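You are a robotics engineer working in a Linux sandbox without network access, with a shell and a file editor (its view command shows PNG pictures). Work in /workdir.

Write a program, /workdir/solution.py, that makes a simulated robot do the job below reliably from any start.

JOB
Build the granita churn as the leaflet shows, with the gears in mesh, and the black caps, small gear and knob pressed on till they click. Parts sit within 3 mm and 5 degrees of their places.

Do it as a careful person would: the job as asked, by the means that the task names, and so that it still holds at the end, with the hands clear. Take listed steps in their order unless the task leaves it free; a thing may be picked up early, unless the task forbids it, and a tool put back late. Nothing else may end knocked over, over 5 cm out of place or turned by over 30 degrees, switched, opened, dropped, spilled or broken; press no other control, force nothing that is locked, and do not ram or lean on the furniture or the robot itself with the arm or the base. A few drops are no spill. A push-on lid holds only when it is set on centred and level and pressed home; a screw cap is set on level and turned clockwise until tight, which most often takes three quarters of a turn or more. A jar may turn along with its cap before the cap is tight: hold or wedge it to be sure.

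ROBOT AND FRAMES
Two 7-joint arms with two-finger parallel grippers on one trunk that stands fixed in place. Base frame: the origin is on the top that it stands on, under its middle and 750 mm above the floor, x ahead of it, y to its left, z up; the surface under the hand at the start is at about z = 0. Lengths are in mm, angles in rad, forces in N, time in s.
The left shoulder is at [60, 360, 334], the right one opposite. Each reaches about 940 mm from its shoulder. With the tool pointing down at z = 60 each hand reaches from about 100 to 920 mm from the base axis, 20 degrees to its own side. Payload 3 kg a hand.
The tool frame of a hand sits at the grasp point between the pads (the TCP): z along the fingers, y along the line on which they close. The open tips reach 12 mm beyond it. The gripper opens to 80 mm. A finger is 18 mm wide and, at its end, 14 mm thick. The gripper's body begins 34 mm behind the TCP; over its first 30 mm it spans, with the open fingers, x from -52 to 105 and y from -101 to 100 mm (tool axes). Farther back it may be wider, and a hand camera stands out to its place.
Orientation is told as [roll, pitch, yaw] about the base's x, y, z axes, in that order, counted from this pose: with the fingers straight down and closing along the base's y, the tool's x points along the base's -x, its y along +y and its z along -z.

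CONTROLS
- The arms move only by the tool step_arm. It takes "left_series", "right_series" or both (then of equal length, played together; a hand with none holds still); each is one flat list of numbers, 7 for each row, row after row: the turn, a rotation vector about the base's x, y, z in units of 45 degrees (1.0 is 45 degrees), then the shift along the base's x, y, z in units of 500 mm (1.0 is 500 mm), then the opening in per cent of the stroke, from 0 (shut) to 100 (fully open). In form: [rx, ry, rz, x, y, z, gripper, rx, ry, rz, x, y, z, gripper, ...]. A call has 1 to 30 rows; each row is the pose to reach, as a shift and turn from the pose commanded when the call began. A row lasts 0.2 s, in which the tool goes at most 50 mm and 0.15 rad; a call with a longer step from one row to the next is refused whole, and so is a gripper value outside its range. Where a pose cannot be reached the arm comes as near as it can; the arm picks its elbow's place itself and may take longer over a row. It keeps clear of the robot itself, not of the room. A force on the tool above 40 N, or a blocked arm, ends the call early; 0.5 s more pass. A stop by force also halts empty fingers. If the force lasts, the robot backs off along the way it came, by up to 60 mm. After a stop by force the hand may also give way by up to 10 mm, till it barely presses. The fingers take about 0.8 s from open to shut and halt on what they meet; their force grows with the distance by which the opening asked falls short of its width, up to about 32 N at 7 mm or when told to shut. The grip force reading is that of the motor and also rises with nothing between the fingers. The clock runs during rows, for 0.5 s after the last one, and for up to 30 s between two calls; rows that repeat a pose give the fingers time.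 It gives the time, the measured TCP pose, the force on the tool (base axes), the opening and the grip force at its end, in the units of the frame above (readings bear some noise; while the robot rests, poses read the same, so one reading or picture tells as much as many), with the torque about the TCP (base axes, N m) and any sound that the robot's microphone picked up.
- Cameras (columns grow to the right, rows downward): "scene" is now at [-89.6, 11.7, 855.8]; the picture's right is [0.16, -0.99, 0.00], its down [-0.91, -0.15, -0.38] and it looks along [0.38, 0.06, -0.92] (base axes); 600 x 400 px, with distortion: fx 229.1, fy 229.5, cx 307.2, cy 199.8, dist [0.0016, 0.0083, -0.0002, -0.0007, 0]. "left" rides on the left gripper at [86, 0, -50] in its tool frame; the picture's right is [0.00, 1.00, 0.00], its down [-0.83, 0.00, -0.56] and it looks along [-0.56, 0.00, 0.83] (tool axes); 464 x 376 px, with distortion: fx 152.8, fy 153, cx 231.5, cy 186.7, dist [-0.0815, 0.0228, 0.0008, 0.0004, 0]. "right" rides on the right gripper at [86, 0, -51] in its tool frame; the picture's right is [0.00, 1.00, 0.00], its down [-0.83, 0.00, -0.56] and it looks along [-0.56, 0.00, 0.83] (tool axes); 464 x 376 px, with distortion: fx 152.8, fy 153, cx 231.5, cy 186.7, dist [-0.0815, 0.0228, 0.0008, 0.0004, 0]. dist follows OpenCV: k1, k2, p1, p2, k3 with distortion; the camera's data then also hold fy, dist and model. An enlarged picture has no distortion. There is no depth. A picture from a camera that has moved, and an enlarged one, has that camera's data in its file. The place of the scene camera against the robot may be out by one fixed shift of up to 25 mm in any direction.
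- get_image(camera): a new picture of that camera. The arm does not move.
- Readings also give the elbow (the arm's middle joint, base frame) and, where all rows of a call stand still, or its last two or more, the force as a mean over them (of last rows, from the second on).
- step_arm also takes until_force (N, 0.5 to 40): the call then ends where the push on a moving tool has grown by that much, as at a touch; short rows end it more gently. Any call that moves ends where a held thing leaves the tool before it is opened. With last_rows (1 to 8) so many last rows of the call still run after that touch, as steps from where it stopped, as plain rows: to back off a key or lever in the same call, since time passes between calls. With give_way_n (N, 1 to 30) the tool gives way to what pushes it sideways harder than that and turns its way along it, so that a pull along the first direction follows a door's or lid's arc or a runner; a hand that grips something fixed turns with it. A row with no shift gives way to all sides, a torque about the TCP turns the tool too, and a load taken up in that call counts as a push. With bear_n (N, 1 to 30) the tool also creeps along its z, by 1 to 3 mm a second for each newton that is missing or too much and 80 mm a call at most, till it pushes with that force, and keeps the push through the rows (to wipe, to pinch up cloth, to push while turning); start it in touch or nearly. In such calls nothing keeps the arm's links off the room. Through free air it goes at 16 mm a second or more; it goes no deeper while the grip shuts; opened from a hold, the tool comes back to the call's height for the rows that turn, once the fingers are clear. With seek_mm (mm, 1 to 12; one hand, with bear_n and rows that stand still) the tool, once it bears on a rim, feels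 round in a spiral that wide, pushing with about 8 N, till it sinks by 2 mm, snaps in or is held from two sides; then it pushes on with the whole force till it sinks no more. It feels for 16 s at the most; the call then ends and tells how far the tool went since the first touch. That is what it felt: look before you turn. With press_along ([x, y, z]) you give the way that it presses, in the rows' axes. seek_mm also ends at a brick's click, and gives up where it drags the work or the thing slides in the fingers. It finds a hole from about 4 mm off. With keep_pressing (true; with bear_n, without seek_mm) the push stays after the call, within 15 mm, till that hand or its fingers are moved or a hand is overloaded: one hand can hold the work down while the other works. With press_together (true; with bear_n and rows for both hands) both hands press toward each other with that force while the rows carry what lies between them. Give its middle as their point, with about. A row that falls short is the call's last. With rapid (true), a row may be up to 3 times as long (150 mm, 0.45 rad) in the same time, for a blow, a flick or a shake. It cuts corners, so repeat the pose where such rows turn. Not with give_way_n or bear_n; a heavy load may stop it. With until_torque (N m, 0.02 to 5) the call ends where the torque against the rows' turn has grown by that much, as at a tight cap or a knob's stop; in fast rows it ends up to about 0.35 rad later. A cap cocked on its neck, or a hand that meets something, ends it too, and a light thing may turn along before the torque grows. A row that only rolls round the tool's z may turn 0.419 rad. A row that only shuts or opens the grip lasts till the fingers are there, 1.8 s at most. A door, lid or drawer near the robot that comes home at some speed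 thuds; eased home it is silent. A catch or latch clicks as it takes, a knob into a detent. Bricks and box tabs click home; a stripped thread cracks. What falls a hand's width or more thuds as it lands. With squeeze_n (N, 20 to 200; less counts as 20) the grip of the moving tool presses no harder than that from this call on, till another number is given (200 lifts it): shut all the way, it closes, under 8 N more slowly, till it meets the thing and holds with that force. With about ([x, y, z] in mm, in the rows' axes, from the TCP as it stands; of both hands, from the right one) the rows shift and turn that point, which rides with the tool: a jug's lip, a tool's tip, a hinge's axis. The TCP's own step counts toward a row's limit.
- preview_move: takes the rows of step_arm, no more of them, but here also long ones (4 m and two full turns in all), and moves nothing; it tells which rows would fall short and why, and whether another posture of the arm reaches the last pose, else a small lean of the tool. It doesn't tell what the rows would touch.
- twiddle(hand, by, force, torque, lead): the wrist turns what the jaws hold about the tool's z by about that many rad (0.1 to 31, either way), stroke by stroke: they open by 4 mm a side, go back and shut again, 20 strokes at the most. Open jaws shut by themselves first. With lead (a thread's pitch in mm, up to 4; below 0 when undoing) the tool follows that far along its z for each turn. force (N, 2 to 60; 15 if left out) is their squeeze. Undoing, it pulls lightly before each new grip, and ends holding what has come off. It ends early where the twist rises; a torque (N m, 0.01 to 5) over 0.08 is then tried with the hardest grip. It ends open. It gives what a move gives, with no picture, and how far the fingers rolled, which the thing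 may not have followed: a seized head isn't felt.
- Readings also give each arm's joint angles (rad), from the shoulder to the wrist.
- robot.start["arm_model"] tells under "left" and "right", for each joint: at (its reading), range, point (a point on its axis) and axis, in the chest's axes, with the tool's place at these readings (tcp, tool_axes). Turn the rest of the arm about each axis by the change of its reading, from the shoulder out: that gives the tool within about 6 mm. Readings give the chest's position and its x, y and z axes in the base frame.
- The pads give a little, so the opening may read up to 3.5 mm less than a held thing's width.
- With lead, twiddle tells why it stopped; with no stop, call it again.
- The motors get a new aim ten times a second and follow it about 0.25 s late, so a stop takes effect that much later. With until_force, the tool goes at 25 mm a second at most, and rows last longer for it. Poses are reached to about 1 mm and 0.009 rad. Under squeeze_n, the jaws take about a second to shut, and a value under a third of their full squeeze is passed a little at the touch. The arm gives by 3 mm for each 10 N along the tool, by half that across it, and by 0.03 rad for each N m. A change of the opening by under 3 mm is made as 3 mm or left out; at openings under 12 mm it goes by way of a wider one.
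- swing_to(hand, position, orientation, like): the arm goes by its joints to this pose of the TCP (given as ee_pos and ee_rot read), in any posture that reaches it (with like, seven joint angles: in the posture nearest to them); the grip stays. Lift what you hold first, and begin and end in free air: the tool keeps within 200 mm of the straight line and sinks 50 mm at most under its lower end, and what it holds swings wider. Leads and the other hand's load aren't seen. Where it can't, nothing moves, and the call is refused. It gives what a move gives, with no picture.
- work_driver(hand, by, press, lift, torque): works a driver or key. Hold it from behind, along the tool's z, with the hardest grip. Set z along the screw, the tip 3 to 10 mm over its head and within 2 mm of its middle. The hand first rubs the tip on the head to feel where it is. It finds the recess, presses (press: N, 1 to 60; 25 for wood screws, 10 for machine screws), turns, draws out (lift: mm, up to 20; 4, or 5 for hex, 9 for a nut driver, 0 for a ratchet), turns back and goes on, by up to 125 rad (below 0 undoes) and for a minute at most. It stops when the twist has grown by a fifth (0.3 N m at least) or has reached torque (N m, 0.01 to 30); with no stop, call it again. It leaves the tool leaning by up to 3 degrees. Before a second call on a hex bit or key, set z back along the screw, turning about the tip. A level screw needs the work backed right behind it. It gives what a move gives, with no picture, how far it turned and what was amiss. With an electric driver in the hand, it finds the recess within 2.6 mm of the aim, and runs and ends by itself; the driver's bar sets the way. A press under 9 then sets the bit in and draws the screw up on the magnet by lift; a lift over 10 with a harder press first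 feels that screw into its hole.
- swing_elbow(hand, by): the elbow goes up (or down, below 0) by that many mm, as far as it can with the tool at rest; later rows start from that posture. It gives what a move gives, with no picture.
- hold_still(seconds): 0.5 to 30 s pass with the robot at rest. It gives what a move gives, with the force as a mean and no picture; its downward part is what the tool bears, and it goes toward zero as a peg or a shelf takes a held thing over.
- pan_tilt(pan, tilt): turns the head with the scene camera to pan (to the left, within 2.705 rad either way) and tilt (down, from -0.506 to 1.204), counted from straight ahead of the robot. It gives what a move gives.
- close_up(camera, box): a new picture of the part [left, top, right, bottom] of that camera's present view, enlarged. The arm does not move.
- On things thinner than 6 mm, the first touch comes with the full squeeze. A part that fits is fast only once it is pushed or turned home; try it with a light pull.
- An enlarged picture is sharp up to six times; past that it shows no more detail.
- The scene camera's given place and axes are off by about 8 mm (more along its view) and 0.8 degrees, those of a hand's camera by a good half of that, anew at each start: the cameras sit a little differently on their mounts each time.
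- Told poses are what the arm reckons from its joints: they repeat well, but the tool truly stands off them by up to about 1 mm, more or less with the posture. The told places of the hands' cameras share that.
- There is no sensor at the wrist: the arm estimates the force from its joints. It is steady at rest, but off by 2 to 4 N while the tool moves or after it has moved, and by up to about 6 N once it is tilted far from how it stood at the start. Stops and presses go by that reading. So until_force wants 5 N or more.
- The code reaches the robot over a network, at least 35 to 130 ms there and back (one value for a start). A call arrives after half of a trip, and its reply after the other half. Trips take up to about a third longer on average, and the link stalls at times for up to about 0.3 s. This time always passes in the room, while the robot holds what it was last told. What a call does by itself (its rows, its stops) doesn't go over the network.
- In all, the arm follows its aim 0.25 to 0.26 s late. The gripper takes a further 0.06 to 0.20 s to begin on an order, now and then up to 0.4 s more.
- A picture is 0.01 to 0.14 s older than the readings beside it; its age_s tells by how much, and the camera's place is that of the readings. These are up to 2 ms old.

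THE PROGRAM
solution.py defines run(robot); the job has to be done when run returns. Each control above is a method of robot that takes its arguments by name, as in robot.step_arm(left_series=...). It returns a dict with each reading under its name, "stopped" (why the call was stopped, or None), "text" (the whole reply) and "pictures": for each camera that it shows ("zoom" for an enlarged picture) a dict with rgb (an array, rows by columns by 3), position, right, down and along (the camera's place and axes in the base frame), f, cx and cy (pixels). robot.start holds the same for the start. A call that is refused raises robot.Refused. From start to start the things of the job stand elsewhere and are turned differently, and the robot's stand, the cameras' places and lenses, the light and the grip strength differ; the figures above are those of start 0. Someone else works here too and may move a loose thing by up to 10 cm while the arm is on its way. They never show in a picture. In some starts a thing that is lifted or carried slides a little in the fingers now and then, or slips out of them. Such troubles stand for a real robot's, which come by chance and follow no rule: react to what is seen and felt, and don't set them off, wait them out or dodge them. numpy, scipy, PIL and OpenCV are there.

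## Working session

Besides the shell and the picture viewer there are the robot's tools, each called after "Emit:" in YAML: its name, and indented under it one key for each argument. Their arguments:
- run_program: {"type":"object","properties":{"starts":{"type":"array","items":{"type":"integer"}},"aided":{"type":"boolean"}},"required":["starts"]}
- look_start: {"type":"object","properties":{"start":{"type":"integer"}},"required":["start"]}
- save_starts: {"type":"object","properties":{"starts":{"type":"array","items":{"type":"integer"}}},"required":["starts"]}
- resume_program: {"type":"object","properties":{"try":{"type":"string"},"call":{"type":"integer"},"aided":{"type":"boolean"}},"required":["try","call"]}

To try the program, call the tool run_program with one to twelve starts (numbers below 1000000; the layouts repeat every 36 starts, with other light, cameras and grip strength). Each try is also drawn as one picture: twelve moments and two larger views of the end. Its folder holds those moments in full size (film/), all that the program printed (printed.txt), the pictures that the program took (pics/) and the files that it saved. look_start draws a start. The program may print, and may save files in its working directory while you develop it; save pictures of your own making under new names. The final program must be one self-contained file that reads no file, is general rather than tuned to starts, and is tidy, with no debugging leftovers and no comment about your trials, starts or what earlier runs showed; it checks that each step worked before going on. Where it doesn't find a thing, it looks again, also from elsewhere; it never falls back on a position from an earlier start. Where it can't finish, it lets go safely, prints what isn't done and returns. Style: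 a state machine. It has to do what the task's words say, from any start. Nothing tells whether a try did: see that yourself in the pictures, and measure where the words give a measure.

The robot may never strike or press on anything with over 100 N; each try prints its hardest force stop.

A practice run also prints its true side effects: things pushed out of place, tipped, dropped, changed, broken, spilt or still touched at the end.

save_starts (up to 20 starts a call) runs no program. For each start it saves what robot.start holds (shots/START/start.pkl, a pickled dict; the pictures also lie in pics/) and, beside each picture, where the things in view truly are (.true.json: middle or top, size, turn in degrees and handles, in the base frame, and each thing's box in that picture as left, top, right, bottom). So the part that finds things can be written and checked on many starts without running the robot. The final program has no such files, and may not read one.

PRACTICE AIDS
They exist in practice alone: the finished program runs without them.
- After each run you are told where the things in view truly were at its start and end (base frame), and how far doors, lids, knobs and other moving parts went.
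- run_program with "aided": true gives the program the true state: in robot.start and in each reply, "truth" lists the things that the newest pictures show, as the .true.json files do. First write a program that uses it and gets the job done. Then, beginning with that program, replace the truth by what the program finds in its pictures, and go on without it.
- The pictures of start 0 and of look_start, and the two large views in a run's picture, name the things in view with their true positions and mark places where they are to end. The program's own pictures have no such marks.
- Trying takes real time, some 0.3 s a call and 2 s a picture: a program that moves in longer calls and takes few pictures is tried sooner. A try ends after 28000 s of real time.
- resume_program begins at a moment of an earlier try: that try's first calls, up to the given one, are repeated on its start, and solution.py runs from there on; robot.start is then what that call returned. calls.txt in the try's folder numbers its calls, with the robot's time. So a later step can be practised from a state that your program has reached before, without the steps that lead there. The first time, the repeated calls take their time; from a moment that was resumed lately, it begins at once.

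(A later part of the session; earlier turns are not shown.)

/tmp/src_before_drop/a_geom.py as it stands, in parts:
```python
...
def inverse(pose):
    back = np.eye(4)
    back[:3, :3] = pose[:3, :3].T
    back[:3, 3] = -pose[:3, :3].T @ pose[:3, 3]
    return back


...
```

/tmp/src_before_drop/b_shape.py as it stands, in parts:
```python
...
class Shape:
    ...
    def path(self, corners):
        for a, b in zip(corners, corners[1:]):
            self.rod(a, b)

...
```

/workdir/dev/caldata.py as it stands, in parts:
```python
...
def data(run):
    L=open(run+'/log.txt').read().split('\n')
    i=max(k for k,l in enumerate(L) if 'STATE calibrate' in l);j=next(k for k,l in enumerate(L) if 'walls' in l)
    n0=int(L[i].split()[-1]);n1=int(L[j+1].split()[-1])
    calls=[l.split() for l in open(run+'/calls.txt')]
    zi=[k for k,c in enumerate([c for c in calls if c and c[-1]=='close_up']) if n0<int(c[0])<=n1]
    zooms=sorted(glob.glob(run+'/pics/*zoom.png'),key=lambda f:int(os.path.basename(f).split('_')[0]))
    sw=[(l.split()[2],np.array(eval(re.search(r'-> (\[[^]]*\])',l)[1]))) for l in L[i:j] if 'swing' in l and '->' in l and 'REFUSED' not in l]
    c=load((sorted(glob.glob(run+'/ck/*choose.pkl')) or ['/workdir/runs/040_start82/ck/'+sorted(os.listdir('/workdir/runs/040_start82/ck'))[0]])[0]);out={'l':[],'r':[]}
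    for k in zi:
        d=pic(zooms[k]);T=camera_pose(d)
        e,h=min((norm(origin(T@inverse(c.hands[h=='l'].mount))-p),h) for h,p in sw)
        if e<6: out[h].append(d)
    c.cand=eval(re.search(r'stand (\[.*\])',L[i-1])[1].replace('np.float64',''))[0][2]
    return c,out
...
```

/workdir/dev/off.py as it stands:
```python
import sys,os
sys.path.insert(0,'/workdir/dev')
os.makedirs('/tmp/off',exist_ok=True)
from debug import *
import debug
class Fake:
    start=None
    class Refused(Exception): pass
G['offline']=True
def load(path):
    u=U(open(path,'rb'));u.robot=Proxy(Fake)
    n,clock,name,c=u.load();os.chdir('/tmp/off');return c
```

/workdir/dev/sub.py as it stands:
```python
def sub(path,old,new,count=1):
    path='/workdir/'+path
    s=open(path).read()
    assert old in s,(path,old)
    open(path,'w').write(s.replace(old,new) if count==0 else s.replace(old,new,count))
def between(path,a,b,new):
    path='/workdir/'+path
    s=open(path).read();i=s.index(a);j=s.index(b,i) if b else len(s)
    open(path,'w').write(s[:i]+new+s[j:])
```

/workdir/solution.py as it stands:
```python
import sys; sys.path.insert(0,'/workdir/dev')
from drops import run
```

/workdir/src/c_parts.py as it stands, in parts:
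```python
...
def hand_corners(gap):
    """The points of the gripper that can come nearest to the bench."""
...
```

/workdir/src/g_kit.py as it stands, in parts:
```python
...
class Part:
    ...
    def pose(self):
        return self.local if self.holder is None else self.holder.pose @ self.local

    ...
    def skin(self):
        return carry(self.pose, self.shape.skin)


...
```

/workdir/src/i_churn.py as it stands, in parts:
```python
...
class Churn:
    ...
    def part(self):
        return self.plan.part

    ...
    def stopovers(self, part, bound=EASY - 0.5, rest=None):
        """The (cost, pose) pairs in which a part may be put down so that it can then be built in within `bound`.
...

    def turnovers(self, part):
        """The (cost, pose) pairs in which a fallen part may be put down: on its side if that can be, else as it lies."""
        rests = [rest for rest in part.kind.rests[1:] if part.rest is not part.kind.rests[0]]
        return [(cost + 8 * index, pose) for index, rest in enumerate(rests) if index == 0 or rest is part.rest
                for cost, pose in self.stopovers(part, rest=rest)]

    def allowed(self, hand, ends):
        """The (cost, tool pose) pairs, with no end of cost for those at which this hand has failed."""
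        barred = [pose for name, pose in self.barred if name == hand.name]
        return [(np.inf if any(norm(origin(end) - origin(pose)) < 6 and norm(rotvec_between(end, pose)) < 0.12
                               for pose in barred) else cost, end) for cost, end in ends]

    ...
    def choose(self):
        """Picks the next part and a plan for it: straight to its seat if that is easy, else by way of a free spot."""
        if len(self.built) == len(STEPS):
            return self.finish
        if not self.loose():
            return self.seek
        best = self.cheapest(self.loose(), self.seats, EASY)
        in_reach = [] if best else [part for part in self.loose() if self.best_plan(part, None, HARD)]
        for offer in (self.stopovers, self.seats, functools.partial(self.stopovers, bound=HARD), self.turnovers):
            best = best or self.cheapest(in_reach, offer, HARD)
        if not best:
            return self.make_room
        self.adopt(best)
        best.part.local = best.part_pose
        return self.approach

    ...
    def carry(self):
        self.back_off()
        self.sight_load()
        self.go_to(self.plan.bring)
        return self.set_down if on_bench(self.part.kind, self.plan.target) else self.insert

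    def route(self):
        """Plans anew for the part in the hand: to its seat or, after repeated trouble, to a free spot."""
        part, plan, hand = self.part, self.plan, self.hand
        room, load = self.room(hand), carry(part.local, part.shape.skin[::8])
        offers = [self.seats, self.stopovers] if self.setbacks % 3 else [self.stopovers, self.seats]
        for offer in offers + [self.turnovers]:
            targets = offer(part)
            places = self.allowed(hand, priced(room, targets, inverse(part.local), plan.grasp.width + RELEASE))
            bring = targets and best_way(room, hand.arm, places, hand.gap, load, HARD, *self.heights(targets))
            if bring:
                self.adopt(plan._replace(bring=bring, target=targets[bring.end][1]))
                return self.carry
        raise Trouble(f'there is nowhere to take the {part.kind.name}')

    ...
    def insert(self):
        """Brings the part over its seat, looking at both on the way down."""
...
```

```bash
cd /workdir/dev && cat > /tmp/t.py <<'E'
import sys;sys.path.insert(0,'/workdir/dev')
from plan import *
def clr(T,g): c=carry(T,hand_corners(round(g)));return round(c[:8,2].min(),1),round(c[8:,2].min(),1)
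for k in (CAP,SMALL_GEAR,PACK,CAN,PADDLE):
    for i,r in list(enumerate(k.rests))[1:]:
        to=k.rests[1 if i==2 and k is not PACK else 0]
        print(k.name,i,r.shape.skin[:,2].min().round(1),[(g.cost,clr(g.pose,g.width+12),clr(to.pose@inverse(r.pose)@g.pose,g.width+9)) for g in r.grasps if g.cost<EASY])
E
python3 /tmp/t.py | sed 's/np.float64//g; s/[(),]//g'; cat why2.py | head -40
```

```text
cap 1 0.0 [0.0 1.8 10.7 2.4 -14.8 0.3 1.6 22.0 2.9 -30.6 0.3 2.3 -0.3 2.2 1.7 0.3 1.8 -15.4 2.4 11.3 0.5 1.6 1.2 2.9 0.2 1.0 5.4 14.3 5.4 -11.8 1.3 5.2 25.6 5.9 -27.6 1.3 5.9 3.3 5.2 4.7 1.3 5.4 -11.8 5.4 14.3 1.5 5.2 4.8 5.9 3.2]
cap 2 -0.0 [0.0 5.4 14.3 5.4 -11.8 0.3 5.2 25.6 5.9 -27.6 0.3 5.9 3.3 5.2 4.7 0.3 5.4 -11.8 5.4 14.3 0.5 5.2 4.8 5.9 3.2]
small gear 1 0.1 [0.0 1.8 10.7 12.9 -4.3 0.3 1.6 22.0 13.4 -20.1 0.3 2.3 -0.3 12.7 12.2 0.3 1.8 -15.4 12.9 21.8 0.5 1.6 1.2 13.4 10.7]
small gear 2 -0.0 [0.0 5.4 14.3 5.4 -11.8 0.3 5.2 25.6 5.9 -27.6 0.3 5.9 3.3 5.2 4.7 0.3 5.4 -11.8 5.4 14.3 0.5 5.2 4.8 5.9 3.2]
chiller pack 1 -0.0 [0.0 1.8 10.7 76.0 58.8 0.3 1.6 22.0 76.5 43.1 0.3 2.3 -0.3 75.9 75.4 0.3 1.8 -15.4 76.0 85.0 0.5 1.6 1.2 76.5 73.9 0.5 1.8 10.7 62.4 45.2 0.8 1.6 22.0 62.9 29.5 0.8 2.3 -0.3 62.3 61.8 0.8 1.8 -15.4 62.4 71.4 1.0 1.6 1.2 62.9 60.3 1.5 5.4 14.3 62.4 45.2 1.8 5.2 25.6 62.9 29.5 1.8 5.9 3.3 62.3 61.8 1.8 5.4 -11.8 62.4 71.4 2.0 5.2 4.8 62.9 60.3]
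chiller pack 2 0.0 [0.0 33.4 42.3 76.0 58.8 0.3 33.2 53.6 76.5 43.1 0.3 33.9 31.3 75.9 75.4 0.3 33.4 16.2 76.0 85.0 0.5 33.2 32.8 76.5 73.9 0.5 39.4 48.3 64.4 47.2 0.8 39.2 59.6 64.9 31.5 0.8 39.9 37.3 64.3 63.8 0.8 39.4 22.2 64.4 73.4 1.0 39.2 38.8 64.9 62.3]
can 1 0.0 [0.0 30.4 39.3 84.9 67.7 0.0 30.4 39.3 84.9 67.7 0.3 30.2 50.6 85.4 51.9 0.3 30.9 28.3 84.7 84.2 0.3 30.4 13.2 84.9 93.8 0.3 30.2 50.6 85.4 51.9 0.3 30.9 28.3 84.7 84.2 0.3 30.4 13.2 84.9 93.8 0.5 30.2 29.8 85.4 82.7 0.5 30.2 29.8 85.4 82.7]
paddle 1 -0.0 [0.0 14.4 23.3 107.9 90.7 0.3 14.2 34.6 108.4 74.9 0.3 14.9 12.3 107.7 107.2 0.3 14.4 -2.8 107.9 116.8 0.5 14.2 13.8 108.4 105.7]
from zoom import *
ims=[]
for d in sys.argv[1:]:
  c=load(f'/workdir/dev/hard/{d}.pkl')
  for part in c.loose():
    rooms={h:c.room(h,without=part) for h in c.hands};room=rooms[c.hands[0]];n=0;res=[]
    for g in part.rest.grasps:
        for yaw in spins(part.rest.period):
            pose=part.spot@turn(Z*yaw)@g.pose;res.append((room.around_hand(pose,opening_for(g)),g,pose))
    res.sort(key=lambda r:-r[0]);print(d,part.kind.name,p6(part.spot).round()[[0,1,5]],'fits',sum(r[0]>1.5 for r in res),'best',round(res[0][0],1),p6(res[0][2]@POINTING_DOWN).round())
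    I=zoom(c,part,[res[0][2]],220,1.0);cv2.putText(I,f'{d} {part.kind.name} {res[0][0]:.0f}',(5,20),0,.55,(255,255,255));ims.append(I)
    for r,g,pose in res:
            if r<1.5: break
            for h in c.hands:
                f=rooms[h].best_posture(h.arm,[pose])
                if not f or n>2: continue
                n+=1;out=np.r_[unit(min(origin(pose)[:2]-np.vstack([(0,0),room.trunk.axes]),key=norm)),0];txt='';ld=carry(inverse(pose),part.skin[::8])
                for (dr,a),lift in itertools.product(DRIFTS[:5],(35,22)):
                    near,hov=raised(pose,lift),shift(*carry(turn(Z*a),dr*out)+Z*130)@pose;ps=between(near,hov,7);passed=np.vstack([carry(q,ld) for q in ps[2:]])
                    f2=rooms[h].best_posture(h.arm,between(hov,near,3)+[pose])
                    txt+=f' ({dr},{a},{lift}):t{room.around_trunk(passed):.0f},p{room.around_points(passed).min():.0f},h{min(room.around_hand(q,opening_for(g)) for q in ps):.0f},'+(f'c{f2[0]:.0f}' if f2 else '-')
                print('  ',h.name[0],f'g{g.cost:.1f} w{g.width:.0f} room {r:.0f} cost {f[0]:.1f}',p6(pose@POINTING_DOWN).round()[3:],txt)
while len(ims)%3: ims.append(0*ims[0])
cv2.imwrite('/tmp/a.png',np.vstack([np.hstack(ims[i:i+3]) for i in range(0,len(ims),3)]))
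```

```bash
cd /workdir/dev && python3 - <<'E'
from sub import *
I='src/i_churn.py'
between(I,"    def turnovers(self","    def allowed(",'''    def turnovers(self, part, index=1):
        """The same for a fallen part and one of its kind's later rests, as long as that is no step back."""
        rests = part.kind.rests
        return self.stopovers(part, rest=rests[index]) if index <= rests.index(part.rest) else []

''')
sub(I,"for offer in (self.stopovers, self.seats, functools.partial(self.stopovers, bound=HARD), self.turnovers):","""for offer in (self.stopovers, self.seats, functools.partial(self.stopovers, bound=HARD),
                      self.turnovers, functools.partial(self.turnovers, index=2)):""")
sub(I,"for offer in offers + [self.turnovers]:","for offer in offers + [self.turnovers, functools.partial(self.turnovers, index=2)]:")
E
python3 why2.py 039_start72 039_start74 036_start40 036_start48 | cut -c1-300
```

```text
Traceback (most recent call last):
  File "/workdir/dev/why2.py", line 4, in <module>
    c=load(f'/workdir/dev/hard/{d}.pkl')
  File "/workdir/dev/off.py", line 11, in load
    u=U(open(path,'rb'));u.robot=Proxy(Fake)
        ~~~~^^^^^^^^^^^
FileNotFoundError: [Errno 2] No such file or directory: '/workdir/dev/hard/039_start72.pkl'
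```

View /tmp/a.png

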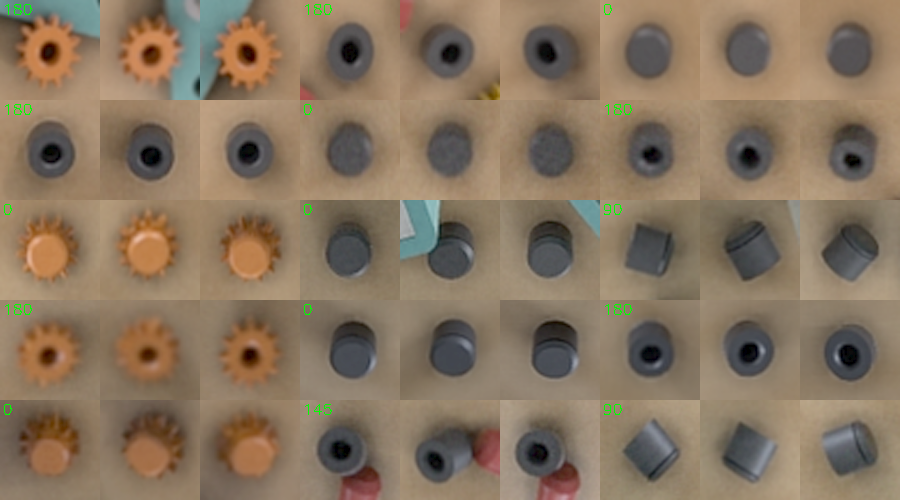

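```bash
cd /workdir && wc -l src/*.py && cat dev/drops.txt dev/mode.txt dev/build.sh
```

```text
   101 src/a_geom.py
   149 src/b_shape.py
   188 src/c_parts.py
   283 src/d_fit.py
   212 src/e_arm.py
   179 src/f_hand.py
   260 src/g_kit.py
   172 src/h_survey.py
   775 src/i_churn.py
  2319 total
chiller pack,chiller pack,can,paddle,cap,cap,small gear
full
#!/bin/bash
cd /workdir && cat src/*.py > solution.py && python3 -c "import ast;ast.parse(open('solution.py').read())" && wc -l solution.py
```

```bash
cd /workdir && cat src/i_churn.py | head -520
```

```text
# ---------------------------------------------------------------- the state machine

STATIONS = {'right': [(240, -880), (420, -770), (240, -660), (420, -550), (240, -440), (420, -330), (240, -220),
                      (420, -110), (190, -50)],
            'left': [(190, 130), (420, 110), (270, 250), (420, 330), (240, 440)]}
SURVEY_HEIGHT, BELOW_FINGERS = 400.0, (100, 0, 364, 214)
PARKED = {'right': tool_at(280, -560, 600), 'left': tool_at(260, 490, 620)}
LIKELY, FOUND, SURE = 0.3, 0.45, 0.58  # merits
MOST_SETBACKS, MOST_STATES = 20, 150  # for one part
IN_HAND = (1.5, 0.5, 1.5, 0.02, 0.04, 0.01)
TOUCH = 7.0

Plan = collections.namedtuple('Plan', 'cost part hand grasp part_pose fetch bring target')


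class Churn:
    """Each state is a method that does its share of the job and returns the next state."""

    def __init__(self, robot):
        self.robot = robot
        self.hands = [Hand(robot, name) for name in ('right', 'left')]
        self.trunk = Trunk([hand.arm.shoulder for hand in self.hands])
        unexplored = BENCH[::8, ::8].reshape(-1, 2)
        self.clutter = as_balls(np.c_[unexplored, np.where(unexplored[:, 0] > 400, 250, 150)], 12.0)
        self.walls = np.array([740.0, 700.0])
        bare = Room(self.clutter, self.walls, self.trunk, MAST_BALLS)
        self.parks = {hand.name: bare.best_posture(hand.arm, [PARKED[hand.name]])[1] for hand in self.hands}
        self.close_views, self.wide_views = [], []
        self.stand, self.parts, self.built = None, [], []
        self.plan = None  # for the part that is being dealt with
        self.aim = np.eye(4)  # that part's planned turn on its seat
        self.bias, self.clarity = np.eye(4), 1.0  # how that part showed in the fingers when it was taken
        self.clicks = 0  # how many the hand had heard before that part
        self.retreat = None  # the height and the pose by which the hand gets back into free air
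        self.clues = []  # where to look first for a missing part
        self.leads, self.decoys = [], []  # where something like it was seen, and where that proved to be something else
        self.setbacks, self.barred, self.trouble, self.failed = 0, [], None, None

    def run(self):
        state, states_spent = self.rise, collections.Counter()
        while state:
            states_spent[len(self.built)] += 1
            if self.setbacks >= MOST_SETBACKS or states_spent[len(self.built)] > MOST_STATES:
                return self.give_up()
            try:
                state = state()
            except (Trouble, self.robot.Refused) as trouble:
                print(f'{state.__name__}: {trouble}')
                self.setbacks, self.trouble, self.failed = self.setbacks + 1, trouble, state
                state = self.recover

    @property
    def step(self):
        return STEPS[len(self.built)]

    @property
    def part(self):
        return self.plan.part

    @property
    def hand(self):
        return self.plan.hand

    # ------------------------------------------------------------ helpers: moving about

    def other(self, hand):
        return self.hands[hand is self.hands[0]]

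    def room(self, hand, without=None, parked=True):
        """What a hand must keep clear of, with the other arm parked or where it is."""
        other = self.other(hand)
        things = [as_balls(part.skin, 0.0) for part in self.parts if part is not without
                  and part.holder not in self.hands and not (without and part.holder is without)]
        links = np.vstack([other.arm.column,
                           other.arm.balls(self.parks[other.name] if parked else other.joints, other.load)])
        return Room(np.vstack([self.clutter] + things), self.walls, self.trunk,
                    np.vstack([MAST_BALLS, links + (0, 0, 0, 18), (*other.arm.shoulder, Trunk.SHOULDER_FENCE)]))

    def park(self, hand):
        if norm(origin(hand.pose) - origin(PARKED[hand.name])) > 20:
            hand.travel(self.parks[hand.name], self.room(hand, parked=False))

    def go(self, hand, posture):
        """Takes a hand to a posture, once the other arm is out of the way."""
        self.park(self.other(hand))
        hand.travel(posture, self.room(hand))

    def go_to(self, way):
        """Takes the hand to the top of a way, and asks the robot whether it would follow it down."""
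        try:
            self.go(self.hand, way.posture)
            if not self.hand.can_follow(way.poses[1:]):
                raise NoWay(f'the {self.hand.name} arm cannot reach down as planned')
        except NoWay:
            self.barred.append((self.hand.name, way.poses[-1]))
            raise
        self.retreat = way.poses[1][2, 3], way.poses[0]

    def back_off(self):
        """Takes the hand straight up, and from there back to where it came down from."""
        if self.retreat:
            (height, hover), hand = self.retreat, self.hand
            if hand.pose[2, 3] < height - 2:
                hand.move(raised(hand.pose, height - hand.pose[2, 3]), pace=12)
            if hand.pose[2, 3] < hover[2, 3] - 5:
                hand.move(hover, pace=25)
            self.retreat = None

    def let_go(self):
        self.hand.unload()
        self.hand.grip(self.plan.grasp.width + RELEASE)
        self.back_off()

    def visit(self, hand, poses, count):
        """Takes the hand to as many of the poses as it can reach, up to `count`; yields at each."""
        room = self.room(hand)
        for pose in poses:
            found = count and room.around_hand(pose, hand.gap) > 15 and room.best_posture(hand.arm, [pose], 3.0)
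            if found and room.around_arm(hand.arm, found[1], hand.load) > 10:
                try:
                    self.go(hand, found[1])
                except NoWay:
                    continue
                count -= 1
                yield pose

    def circle_over(self, hand, point, height, count):
        """Visits poses from which the hand's camera looks down on a point from several sides."""
        heading = yaw_of(hand.pose @ POINTING_DOWN)
        poses = [standing(*point[:2], height + back / 3, heading + turned) @ tool_at(-back, 0, 0)
                 for back in (0, 110, 220) for turned in (0, 1.2, -1.2, 2.4, -2.4)]
        return self.visit(hand, poses, count)

    def tour(self, hand, variant):
        """Visits the stations over the hand's side of the bench; each `variant` has other points of view."""
        heading, aside = 0.5 * np.sin(2.0 * variant), 50 * np.sin(1.3 * variant)
        stations = [tool_at(x, y + aside, SURVEY_HEIGHT, heading) for x, y in STATIONS[hand.name]]
        return self.visit(hand, stations, len(stations))

    # ------------------------------------------------------------ helpers: looking

    def screened(self, views, part):
        """The views, with the hand and all the other parts as what may hide `part`."""
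        for view in views:
            view.blockers[1:] = [(other.shape, other.pose) for other in self.parts if other is not part
                                 and norm(origin(other.pose) - origin(part.pose)) < 250]
        return views

    def look(self, hand, part, margin):
        return self.screened([hand.look_at(part.skin[::20], margin)], part)[0]

    def views_over(self, points, margin, height):
        """Pictures of some points from several sides, by the nearer hand if it can get there."""
        middle, hands = np.atleast_2d(points).mean(0), [hand for hand in self.hands if hand.aimed]
        busy = self.plan and self.hand
        for hand in sorted(hands, key=lambda each: norm(each.arm.shoulder - middle) - 300 * (each is busy)):
            if hand.opening < Hand.STROKE:
                hand.grip(Hand.STROKE)
            if views := [hand.look_at(points, margin) for _ in self.circle_over(hand, middle, height, 3)]:
                return views
        return []

    def is_new(self, part):
        return not any(overlap(each, part) for each in self.parts)

    def sight_loose(self, span, least, turned):
        """Takes a close look at the part on the bench and updates its pose; its merit must be above `least`."""
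        part = self.part
        spot, mark = settle(part.rest, part.spot, [self.look(self.hand, part, span + 6)], span, turned)
        if mark < least:
            raise Lost(f'the {part.kind.name} is not where it was')
        part.lay(part.rest, spot)

    def sight_stand(self, views):
        """Updates the stand's pose, and so those of the parts in it; tells whether the views show enough for that."""
        stand, views = self.stand, self.screened(views, self.stand)
        if edge_count(stand.shape, stand.pose, views) < 70:
            return False
        for span in (3, 10, 30):
            pose = stand.pose if span == 3 else search(stand.shape, stand.pose, views, (span, span, 0, 0, 0, span / 120))
            pose, support = fit(stand.shape, pose, views, (span, span, 0.3, 0, 0, span / 120))
            if support > 0.62:
                stand.local = pose
                return True
        raise StandMoved('the stand is not where it was')

    def sight_seat(self):
        """Updates the seat's pose by the stand or, where the hand hides that, by the part that bears the seat."""
        base = self.base()
        if not self.sight_stand([self.look(self.hand, self.stand, 10)]) and base is not self.stand:
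            views = [self.look(self.hand, base, 8)]
            if edge_count(base.shape, base.pose, views) > 70:
                pose, support = fit(base.shape, base.pose, views, (1.5, 1.5, 0, 0, 0, 0.02))
                if support < 0.4:
                    raise StandMoved(f'the {base.kind.name} is not where it was')
                base.attach(self.stand, pose)

    def fit_load(self, view, local):
        """The pose of the held part in the tool's frame, as the view shows it near `local`, and its support."""
        tool, support = fit(self.part.shape.moved(local), view.tool, [view], IN_HAND, (8, 5, 3, 2, 2))
        return inverse(view.tool) @ tool @ local, support

    def sight_load(self):
        """Follows the held part, which may have slid or swung in the fingers."""
        view, last = self.look(self.hand, self.part, 14), self.part.local @ inverse(self.bias)
        seen, support = self.fit_load(view, last)
        if support < self.clarity - 0.04:
            found = search(self.part.shape.moved(last), view.tool, [view], (8, 0, 10, 0, 0.25, 0))
            starts = [inverse(view.tool) @ found] + [shift(*-view.tool[2, :3] * slide) for slide in (3, 6, 9, 12)]
            other = max((self.fit_load(view, start @ last) for start in starts), key=lambda each: each[1])
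            if other[1] > support + 0.06:
                seen, support = other
        if support > 0.4 * self.clarity:
            self.part.local = seen @ self.bias

    def sight_built(self):
        """Looks at the part on its seat from two sides and updates its pose; tells whether it is there."""
        part, hand, views, closer = self.part, self.hand, [], []
        for _ in self.circle_over(hand, origin(part.pose), 260, 2):
            views.append(self.look(hand, self.stand, 10))
            closer.append(self.look(hand, part, 14))
        self.sight_stand(views)
        closer, twist = self.screened(closer, part), 0.05 * bool(part.kind.period)
        starts = [part.pose, search(part.shape, part.pose, closer, (3, 3, 3, 0, 0, twist))]
        fits = [fit(part.shape, start, closer, (2, 2, 3, 0, 0, twist)) for start in starts]
        if max(support for _, support in fits) < 0.55:
            higher = search(part.shape, raised(part.pose, 8), closer, (4, 4, 8, 0, 0, 2 * twist))
            fits.append(fit(part.shape, higher, closer, (2, 2, 3, 0.05, 0.05, twist)))
        pose, support = max(fits, key=lambda each: each[1])
        part.attach(self.stand, pose)
        return support > 0.75 or merit(part.shape, pose, closer) > 0.2

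    # ------------------------------------------------------------ helpers: planning

    def base(self):
        return next((part for part in self.built if part.kind is self.step.base), self.stand)

    def seat(self):
        """The pose that the present step's part is to have."""
        step, stand = self.step, self.stand.pose
        x, y, _ = carry(inverse(stand) @ self.base().pose, (*step.at, 0))
        return stand @ standing(x, y, step.z, step.yaw)

    def height(self):
        """How far the part is above its seat."""
        return self.part.pose[2, 3] - self.seat()[2, 3]

    def seats(self, part):
        """The (cost, pose) pairs in which a part may sit on its seat."""
        seat = self.seat()
        if part.kind is not LARGE_GEAR:
            return [(0.0, seat @ turn(Z * yaw)) for yaw in spins(part.kind.period)]
        small = self.built[-1].pose
        across = np.arctan2(*(origin(seat) - origin(small))[1::-1])
        meshing = across - CRANK_TO_TOOTH - (yaw_of(small) + PI / 12 - across) / 2
        first = wrap(meshing - yaw_of(seat), PI / 12)
        return [(EASY if yaw else 0.0, seat @ turn(Z * (first + yaw))) for yaw in spins(PI / 12)]

    def free_spots(self, part, rest):
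        """Yields spots on the bench, with much room around them, on which a part may be put down in a rest."""
        room = self.room(self.hands[0], without=part)
        grid = np.array([(x, y, 20) for x in range(240, 520, 20) for y in range(-440, 320, 20)], float)
        yaws = np.arange(0, rest.period - 0.01, PI / 6) if rest.alike > 1 else [0.0]
        footprint = thinned(rest.shape.skin * (1, 1, 0), 25)
        space = np.array([room.around_points(grid[:, None] + carry(turn(Z * yaw), footprint)).min(1) for yaw in yaws])
        worth = np.minimum(space, 90) - norm(grid[:, :2] - (330, origin(self.stand.pose)[1])) / 15
        worth[:, norm(grid[:, :2] - origin(part.pose)[:2]) < 30] -= 50
        worth[space < 20] = -np.inf
        while np.isfinite(worth.max()):
            row, cell = np.unravel_index(worth.argmax(), worth.shape)
            yield standing(*grid[cell, :2], 0, yaws[row])
            worth[row, norm(grid - grid[cell]) < 70] = -np.inf

    def stopovers(self, part, bound=EASY - 0.5, rest=None):
        """The (cost, pose) pairs in which a part may be put down so that it can then be built in within `bound`.

        In any `rest` but the first it is enough that a hand can then take the part.
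        """
        rest, kept, targets = rest or part.kind.rests[0], (part.rest, part.holder, part.local), []
        turns = spins(rest.period if rest.alike > 1 else 0)
        for spot in list(itertools.islice(self.free_spots(part, rest), 40 if rest.alike > 1 else 4)):
            part.lay(rest, spot)
            onward = self.best_plan(part, self.seats(part) if rest is part.kind.rests[0] else None, bound)
            if onward:
                targets += [(onward.cost / 3, spot @ turn(Z * each) @ rest.pose) for each in turns]
            if len(targets) > max(5, len(turns)):
                break
        part.rest, part.holder, part.local = kept
        return targets

    def turnovers(self, part, index=1):
        """The same for a fallen part and one of its kind's later rests, as long as that is no step back."""
        rests = part.kind.rests
        return self.stopovers(part, rest=rests[index]) if index <= rests.index(part.rest) else []

    def allowed(self, hand, ends):
        """The (cost, tool pose) pairs, with no end of cost for those at which this hand has failed."""
        barred = [pose for name, pose in self.barred if name == hand.name]
        return [(np.inf if any(norm(origin(end) - origin(pose)) < 6 and norm(rotvec_between(end, pose)) < 0.12
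                               for pose in barred) else cost, end) for cost, end in ends]

    def heights(self, targets):
        """How far over these targets (cost, pose) the way down is plumb, and where it begins: above the posts."""
        if on_bench(self.step.kind, targets[0][1]):
            return (NEAR,), 130
        return (self.step.lead + 14,), max(self.step.lead + 45, 205 - targets[0][1][2, 3])

    def best_plan(self, part, targets, bound):
        """The cheapest way to take a part to one of the `targets` (cost, pose) or, with None, just to take it."""
        rooms = {hand: self.room(hand, without=part) for hand in self.hands if hand.aimed}
        room, best = next(iter(rooms.values())), None
        poses = [part.spot @ turn(Z * yaw) @ part.rest.pose for yaw in spins(part.rest.period)]
        for grasp in part.rest.grasps:
            if grasp.cost + 0.3 >= bound:
                break
            gap, hold = opening_for(grasp), inverse(part.rest.pose) @ turn(-Z * grasp.skew) @ grasp.pose
            picks = priced(room, [(grasp.cost, pose) for pose in poses], inverse(part.rest.pose) @ grasp.pose, gap)
            if min(cost for cost, _ in picks) >= bound:
                continue
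            places = priced(room, targets or [], hold, grasp.width + RELEASE)
            load = carry(inverse(hold), part.shape.skin[::8])
            for hand in rooms:
                change = 0.3 if self.plan and hand is not self.hand else 0.0
                left = bound - change - min((cost for cost, _ in places), default=0.0)
                fetch = best_way(rooms[hand], hand.arm, self.allowed(hand, picks), gap, load, left)
                if fetch and not targets:
                    bound = change + fetch.cost
                    best = Plan(bound, part, hand, grasp, poses[fetch.end], fetch, None, None)
                elif fetch and (bring := best_way(rooms[hand], hand.arm, self.allowed(hand, places), gap, load,
                                                  bound - change - fetch.cost, *self.heights(targets))):
                    bound = change + fetch.cost + bring.cost
                    best = Plan(bound, part, hand, grasp, poses[fetch.end], fetch, bring, targets[bring.end][1])
        return best

    def best_tug(self, thing, plans, way):
        """The best of the `plans` for sliding a thing along `way`, priced by how well the next part can then be taken."""
        kept, tugs = thing.local, []
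        body = np.vstack([part.skin[::4] for part in self.parts if thing in (part, part.holder)])
        for plan in plans:
            start, end = plan.fetch.poses[2], shift(*way) @ plan.fetch.poses[2]
            room, arm = self.room(plan.hand, without=thing), plan.hand.arm
            if (passable(room, start, end, plan.grasp.width, carry(inverse(start), body))
                    and room.best_posture(arm, [start, end])):
                thing.local = shift(*way) @ kept
                away = best_way(self.room(plan.hand, without=plan.part), arm, [(0.0, end)], plan.grasp.width + RELEASE,
                                -Z[None] * 50, HARD)
                tugs += [plan._replace(bring=away)] if away else []
                thing.local = kept
        thing.local = shift(*way) @ kept
        takes = [take.cost for part in self.loose() if tugs and (take := self.best_plan(part, None, HARD))]
        thing.local = kept
        return takes and min(tugs, key=lambda tug: tug.cost)._replace(cost=min(takes))

    def cheapest(self, parts, offer, bound):
        """The best plan for taking any of the parts to one of the targets on `offer` for it."""
        best = None
        for part in parts:
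            targets = offer(part)
            best = targets and self.best_plan(part, targets, best.cost if best else bound) or best
        return best

    def loose(self):
        """The parts on the bench that would do for the present step."""
        return [part for part in self.parts if part.kind is self.step.kind and part.holder is None]

    def adopt(self, plan):
        self.plan, self.aim = plan, inverse(self.seat()) @ plan.target

    # ------------------------------------------------------------ states: getting to know the bench

    def rise(self):
        for hand in self.hands:
            hand.move(raised(hand.pose, max(0, SURVEY_HEIGHT - hand.pose[2, 3])))
        return self.survey

    def survey(self):
        self.close_views, self.wide_views = [], []
        for hand in self.hands:
            views = []
            for _ in self.tour(hand, self.setbacks):
                views.append(hand.look(BELOW_FINGERS))
                self.wide_views.append(hand.look_wide())
            if not views:
                raise Trouble(f'the {hand.name} hand reached no point of view')
            hand.wood = np.median([view.wood for view in views if view.colours], 0)
            self.close_views += views
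        self.walls = np.minimum(bench_limits(self.wide_views) - 5, 735)
        return self.find_stand

    def find_stand(self):
        found = candidates(STAND.rests, self.close_views, 0)
        if not found:
            raise Trouble('the stand is not to be seen')
        self.stand = Part(STAND, *found[0][1:])
        self.parts = [self.stand]
        return self.calibrate

    def calibrate(self):
        """Finds how each camera truly sits on its hand, from views all round the stand."""
        stand, seen = self.stand, []
        x, y, _ = origin(stand.pose)
        for hand in reversed(self.hands):
            ahead = np.arctan2(y - hand.arm.shoulder[1], x - hand.arm.shoulder[0])
            poses = [standing(x, y, z, ahead + hand.arm.side * heading) @ tool_at(forward, 0, 0, 0, lean)
                     for heading, z, forward, lean in ((-1.6, 290, 10, 0), (-0.6, 330, 130, 0.3), (0.3, 300, -110, -0.4),
                                                       (1.3, 290, 10, 0), (2.6, 290, 10, 0), (0, 340, -250, -0.6),
                                                       (0, 400, 0, 0), (0.4, 420, -330, -0.6))]
            views = [self.look(hand, stand, 15) for _ in self.visit(hand, poses, 5)]
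            if len(views) > 1:
                pose, support = fit_camera(stand.shape, stand.pose, views)
                if support > 0.7:
                    hand.correction, hand.aimed = inverse(views[0].told) @ views[0].pose, True
                    stand.local, seen = pose, seen + views
        if not seen:
            raise Trouble('the cameras could not be calibrated on the stand')
        for view in self.close_views + self.wide_views:
            view.pose = view.told @ view.hand.correction
        vote = badge_side(stand.pose, seen + self.close_views)
        if abs(vote) < 0.1:
            raise Trouble('the badge on the stand is not to be seen')
        stand.local = stand.pose @ turn(Z * PI * (vote < 0))
        return self.map_bench

    def map_bench(self):
        for kind in (PACK, CAN, PADDLE, LID, BRIDGE, LARGE_GEAR, CAP, SMALL_GEAR, KNOB):
            missing = sum(step.kind is kind for step in STEPS)
            for mark, rest, spot in candidates(kind.rests[:1], self.close_views, missing):
                if missing and mark > FOUND and self.is_new(part := Part(kind, rest, spot)):
                    self.parts.append(part)
                    missing -= 1
        self.clutter = clutter(obstacle_points(self.wide_views), self.parts)
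        self.close_views, self.wide_views = [], []
        return self.choose

    # ------------------------------------------------------------ states: fetching a part

    def choose(self):
        """Picks the next part and a plan for it: straight to its seat if that is easy, else by way of a free spot."""
        if len(self.built) == len(STEPS):
            return self.finish
        if not self.loose():
            return self.seek
        best = self.cheapest(self.loose(), self.seats, EASY)
        in_reach = [] if best else [part for part in self.loose() if self.best_plan(part, None, HARD)]
        for offer in (self.stopovers, self.seats, functools.partial(self.stopovers, bound=HARD),
                      self.turnovers, functools.partial(self.turnovers, index=2)):
            best = best or self.cheapest(in_reach, offer, HARD)
        if not best:
            return self.make_room
        self.adopt(best)
        best.part.local = best.part_pose
        return self.approach

    def make_room(self):
        """Plans a short tug, at the next part or else at the stand, after which a hand can take that part."""
        choices = [(part, [part]) for part in self.loose()]
        if any(norm(origin(part.pose) - origin(self.stand.pose)) < 320 for part in self.loose()):
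            choices.append((self.stand, [part for part in self.built if part.kind is PACK]))
        for thing, handles in choices:
            plans = [plan for plan in (self.best_plan(part, None, 3 * HARD) for part in handles) if plan]
            for length in (42, 75, 110) if plans else ():
                tugs = [tug for way in length * circle(12) if (tug := self.best_tug(thing, plans, way))]
                if tugs:
                    self.plan = min(tugs, key=lambda tug: tug.cost)
                    return self.tug
        return self.trim_margins

    def trim_margins(self):
        """Gives up some of the safety margin over the clutter near the next part; the hand will feel its way there."""
        for part in self.loose():
            self.clutter[norm(self.clutter[:, :2] - origin(part.pose)[:2]) < 150, 2] -= 12
        self.setbacks += 4
        raise Trouble(f'there is no clear way to take the {self.step.kind.name}')

    def tug(self):
        """Slides a part over the bench, or the stand by a pack that sits in it."""
        hand, part, plan = self.hand, self.part, self.plan
        thing, way = part.holder or part, origin(plan.bring.poses[2]) - origin(plan.fetch.poses[2])
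        self.setbacks += 2
        self.go_to(plan.fetch)
        hand.grip(opening_for(plan.grasp))
        if thing is part:
            part.local = plan.part_pose
            self.sight_loose(8, 0.35, False)
        pose = part.spot @ plan.grasp.pose if thing is part else plan.fetch.poses[2]
        hand.move(raised(pose, plan.fetch.lift))
        self.close_fingers(pose)
        hand.slide(way + Z, pace=3, until_force=34)
        moved = shift(*(origin(hand.pose) - origin(pose))[:2])
        thing.local = moved @ thing.spot @ turn(Z * plan.grasp.skew) @ thing.rest.pose if thing is part else moved @ thing.pose
        self.retreat = plan.bring.poses[1][2, 3], plan.bring.poses[0]
        self.let_go()
        return self.choose if thing is part else self.seek_stand

    def approach(self):
        self.go_to(self.plan.fetch)
        if self.hand.opening < Hand.STROKE:
            self.hand.grip(Hand.STROKE)
        self.sight_loose(8, 0.35, True)
        shifted = norm(self.part.skin - carry(self.plan.part_pose, self.part.shape.skin)).max()
        if shifted > 4:
            self.retreat = None
            return self.choose
        return self.grasp

    def grasp(self):
        part, hand = self.part, self.hand
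        hand.grip(opening_for(self.plan.grasp))
        hand.move(raised(part.spot @ self.plan.grasp.pose, self.plan.fetch.lift))
        self.sight_loose(2, 0.2, False)
        self.close_on(part.spot @ self.plan.grasp.pose)
        way_out = self.trunk.way_out(part.skin)
        if way_out.any():
            hand.slide(Z * 5)
            hand.slide(way_out, pace=10)
        return self.carry

    def close_fingers(self, pose):
```

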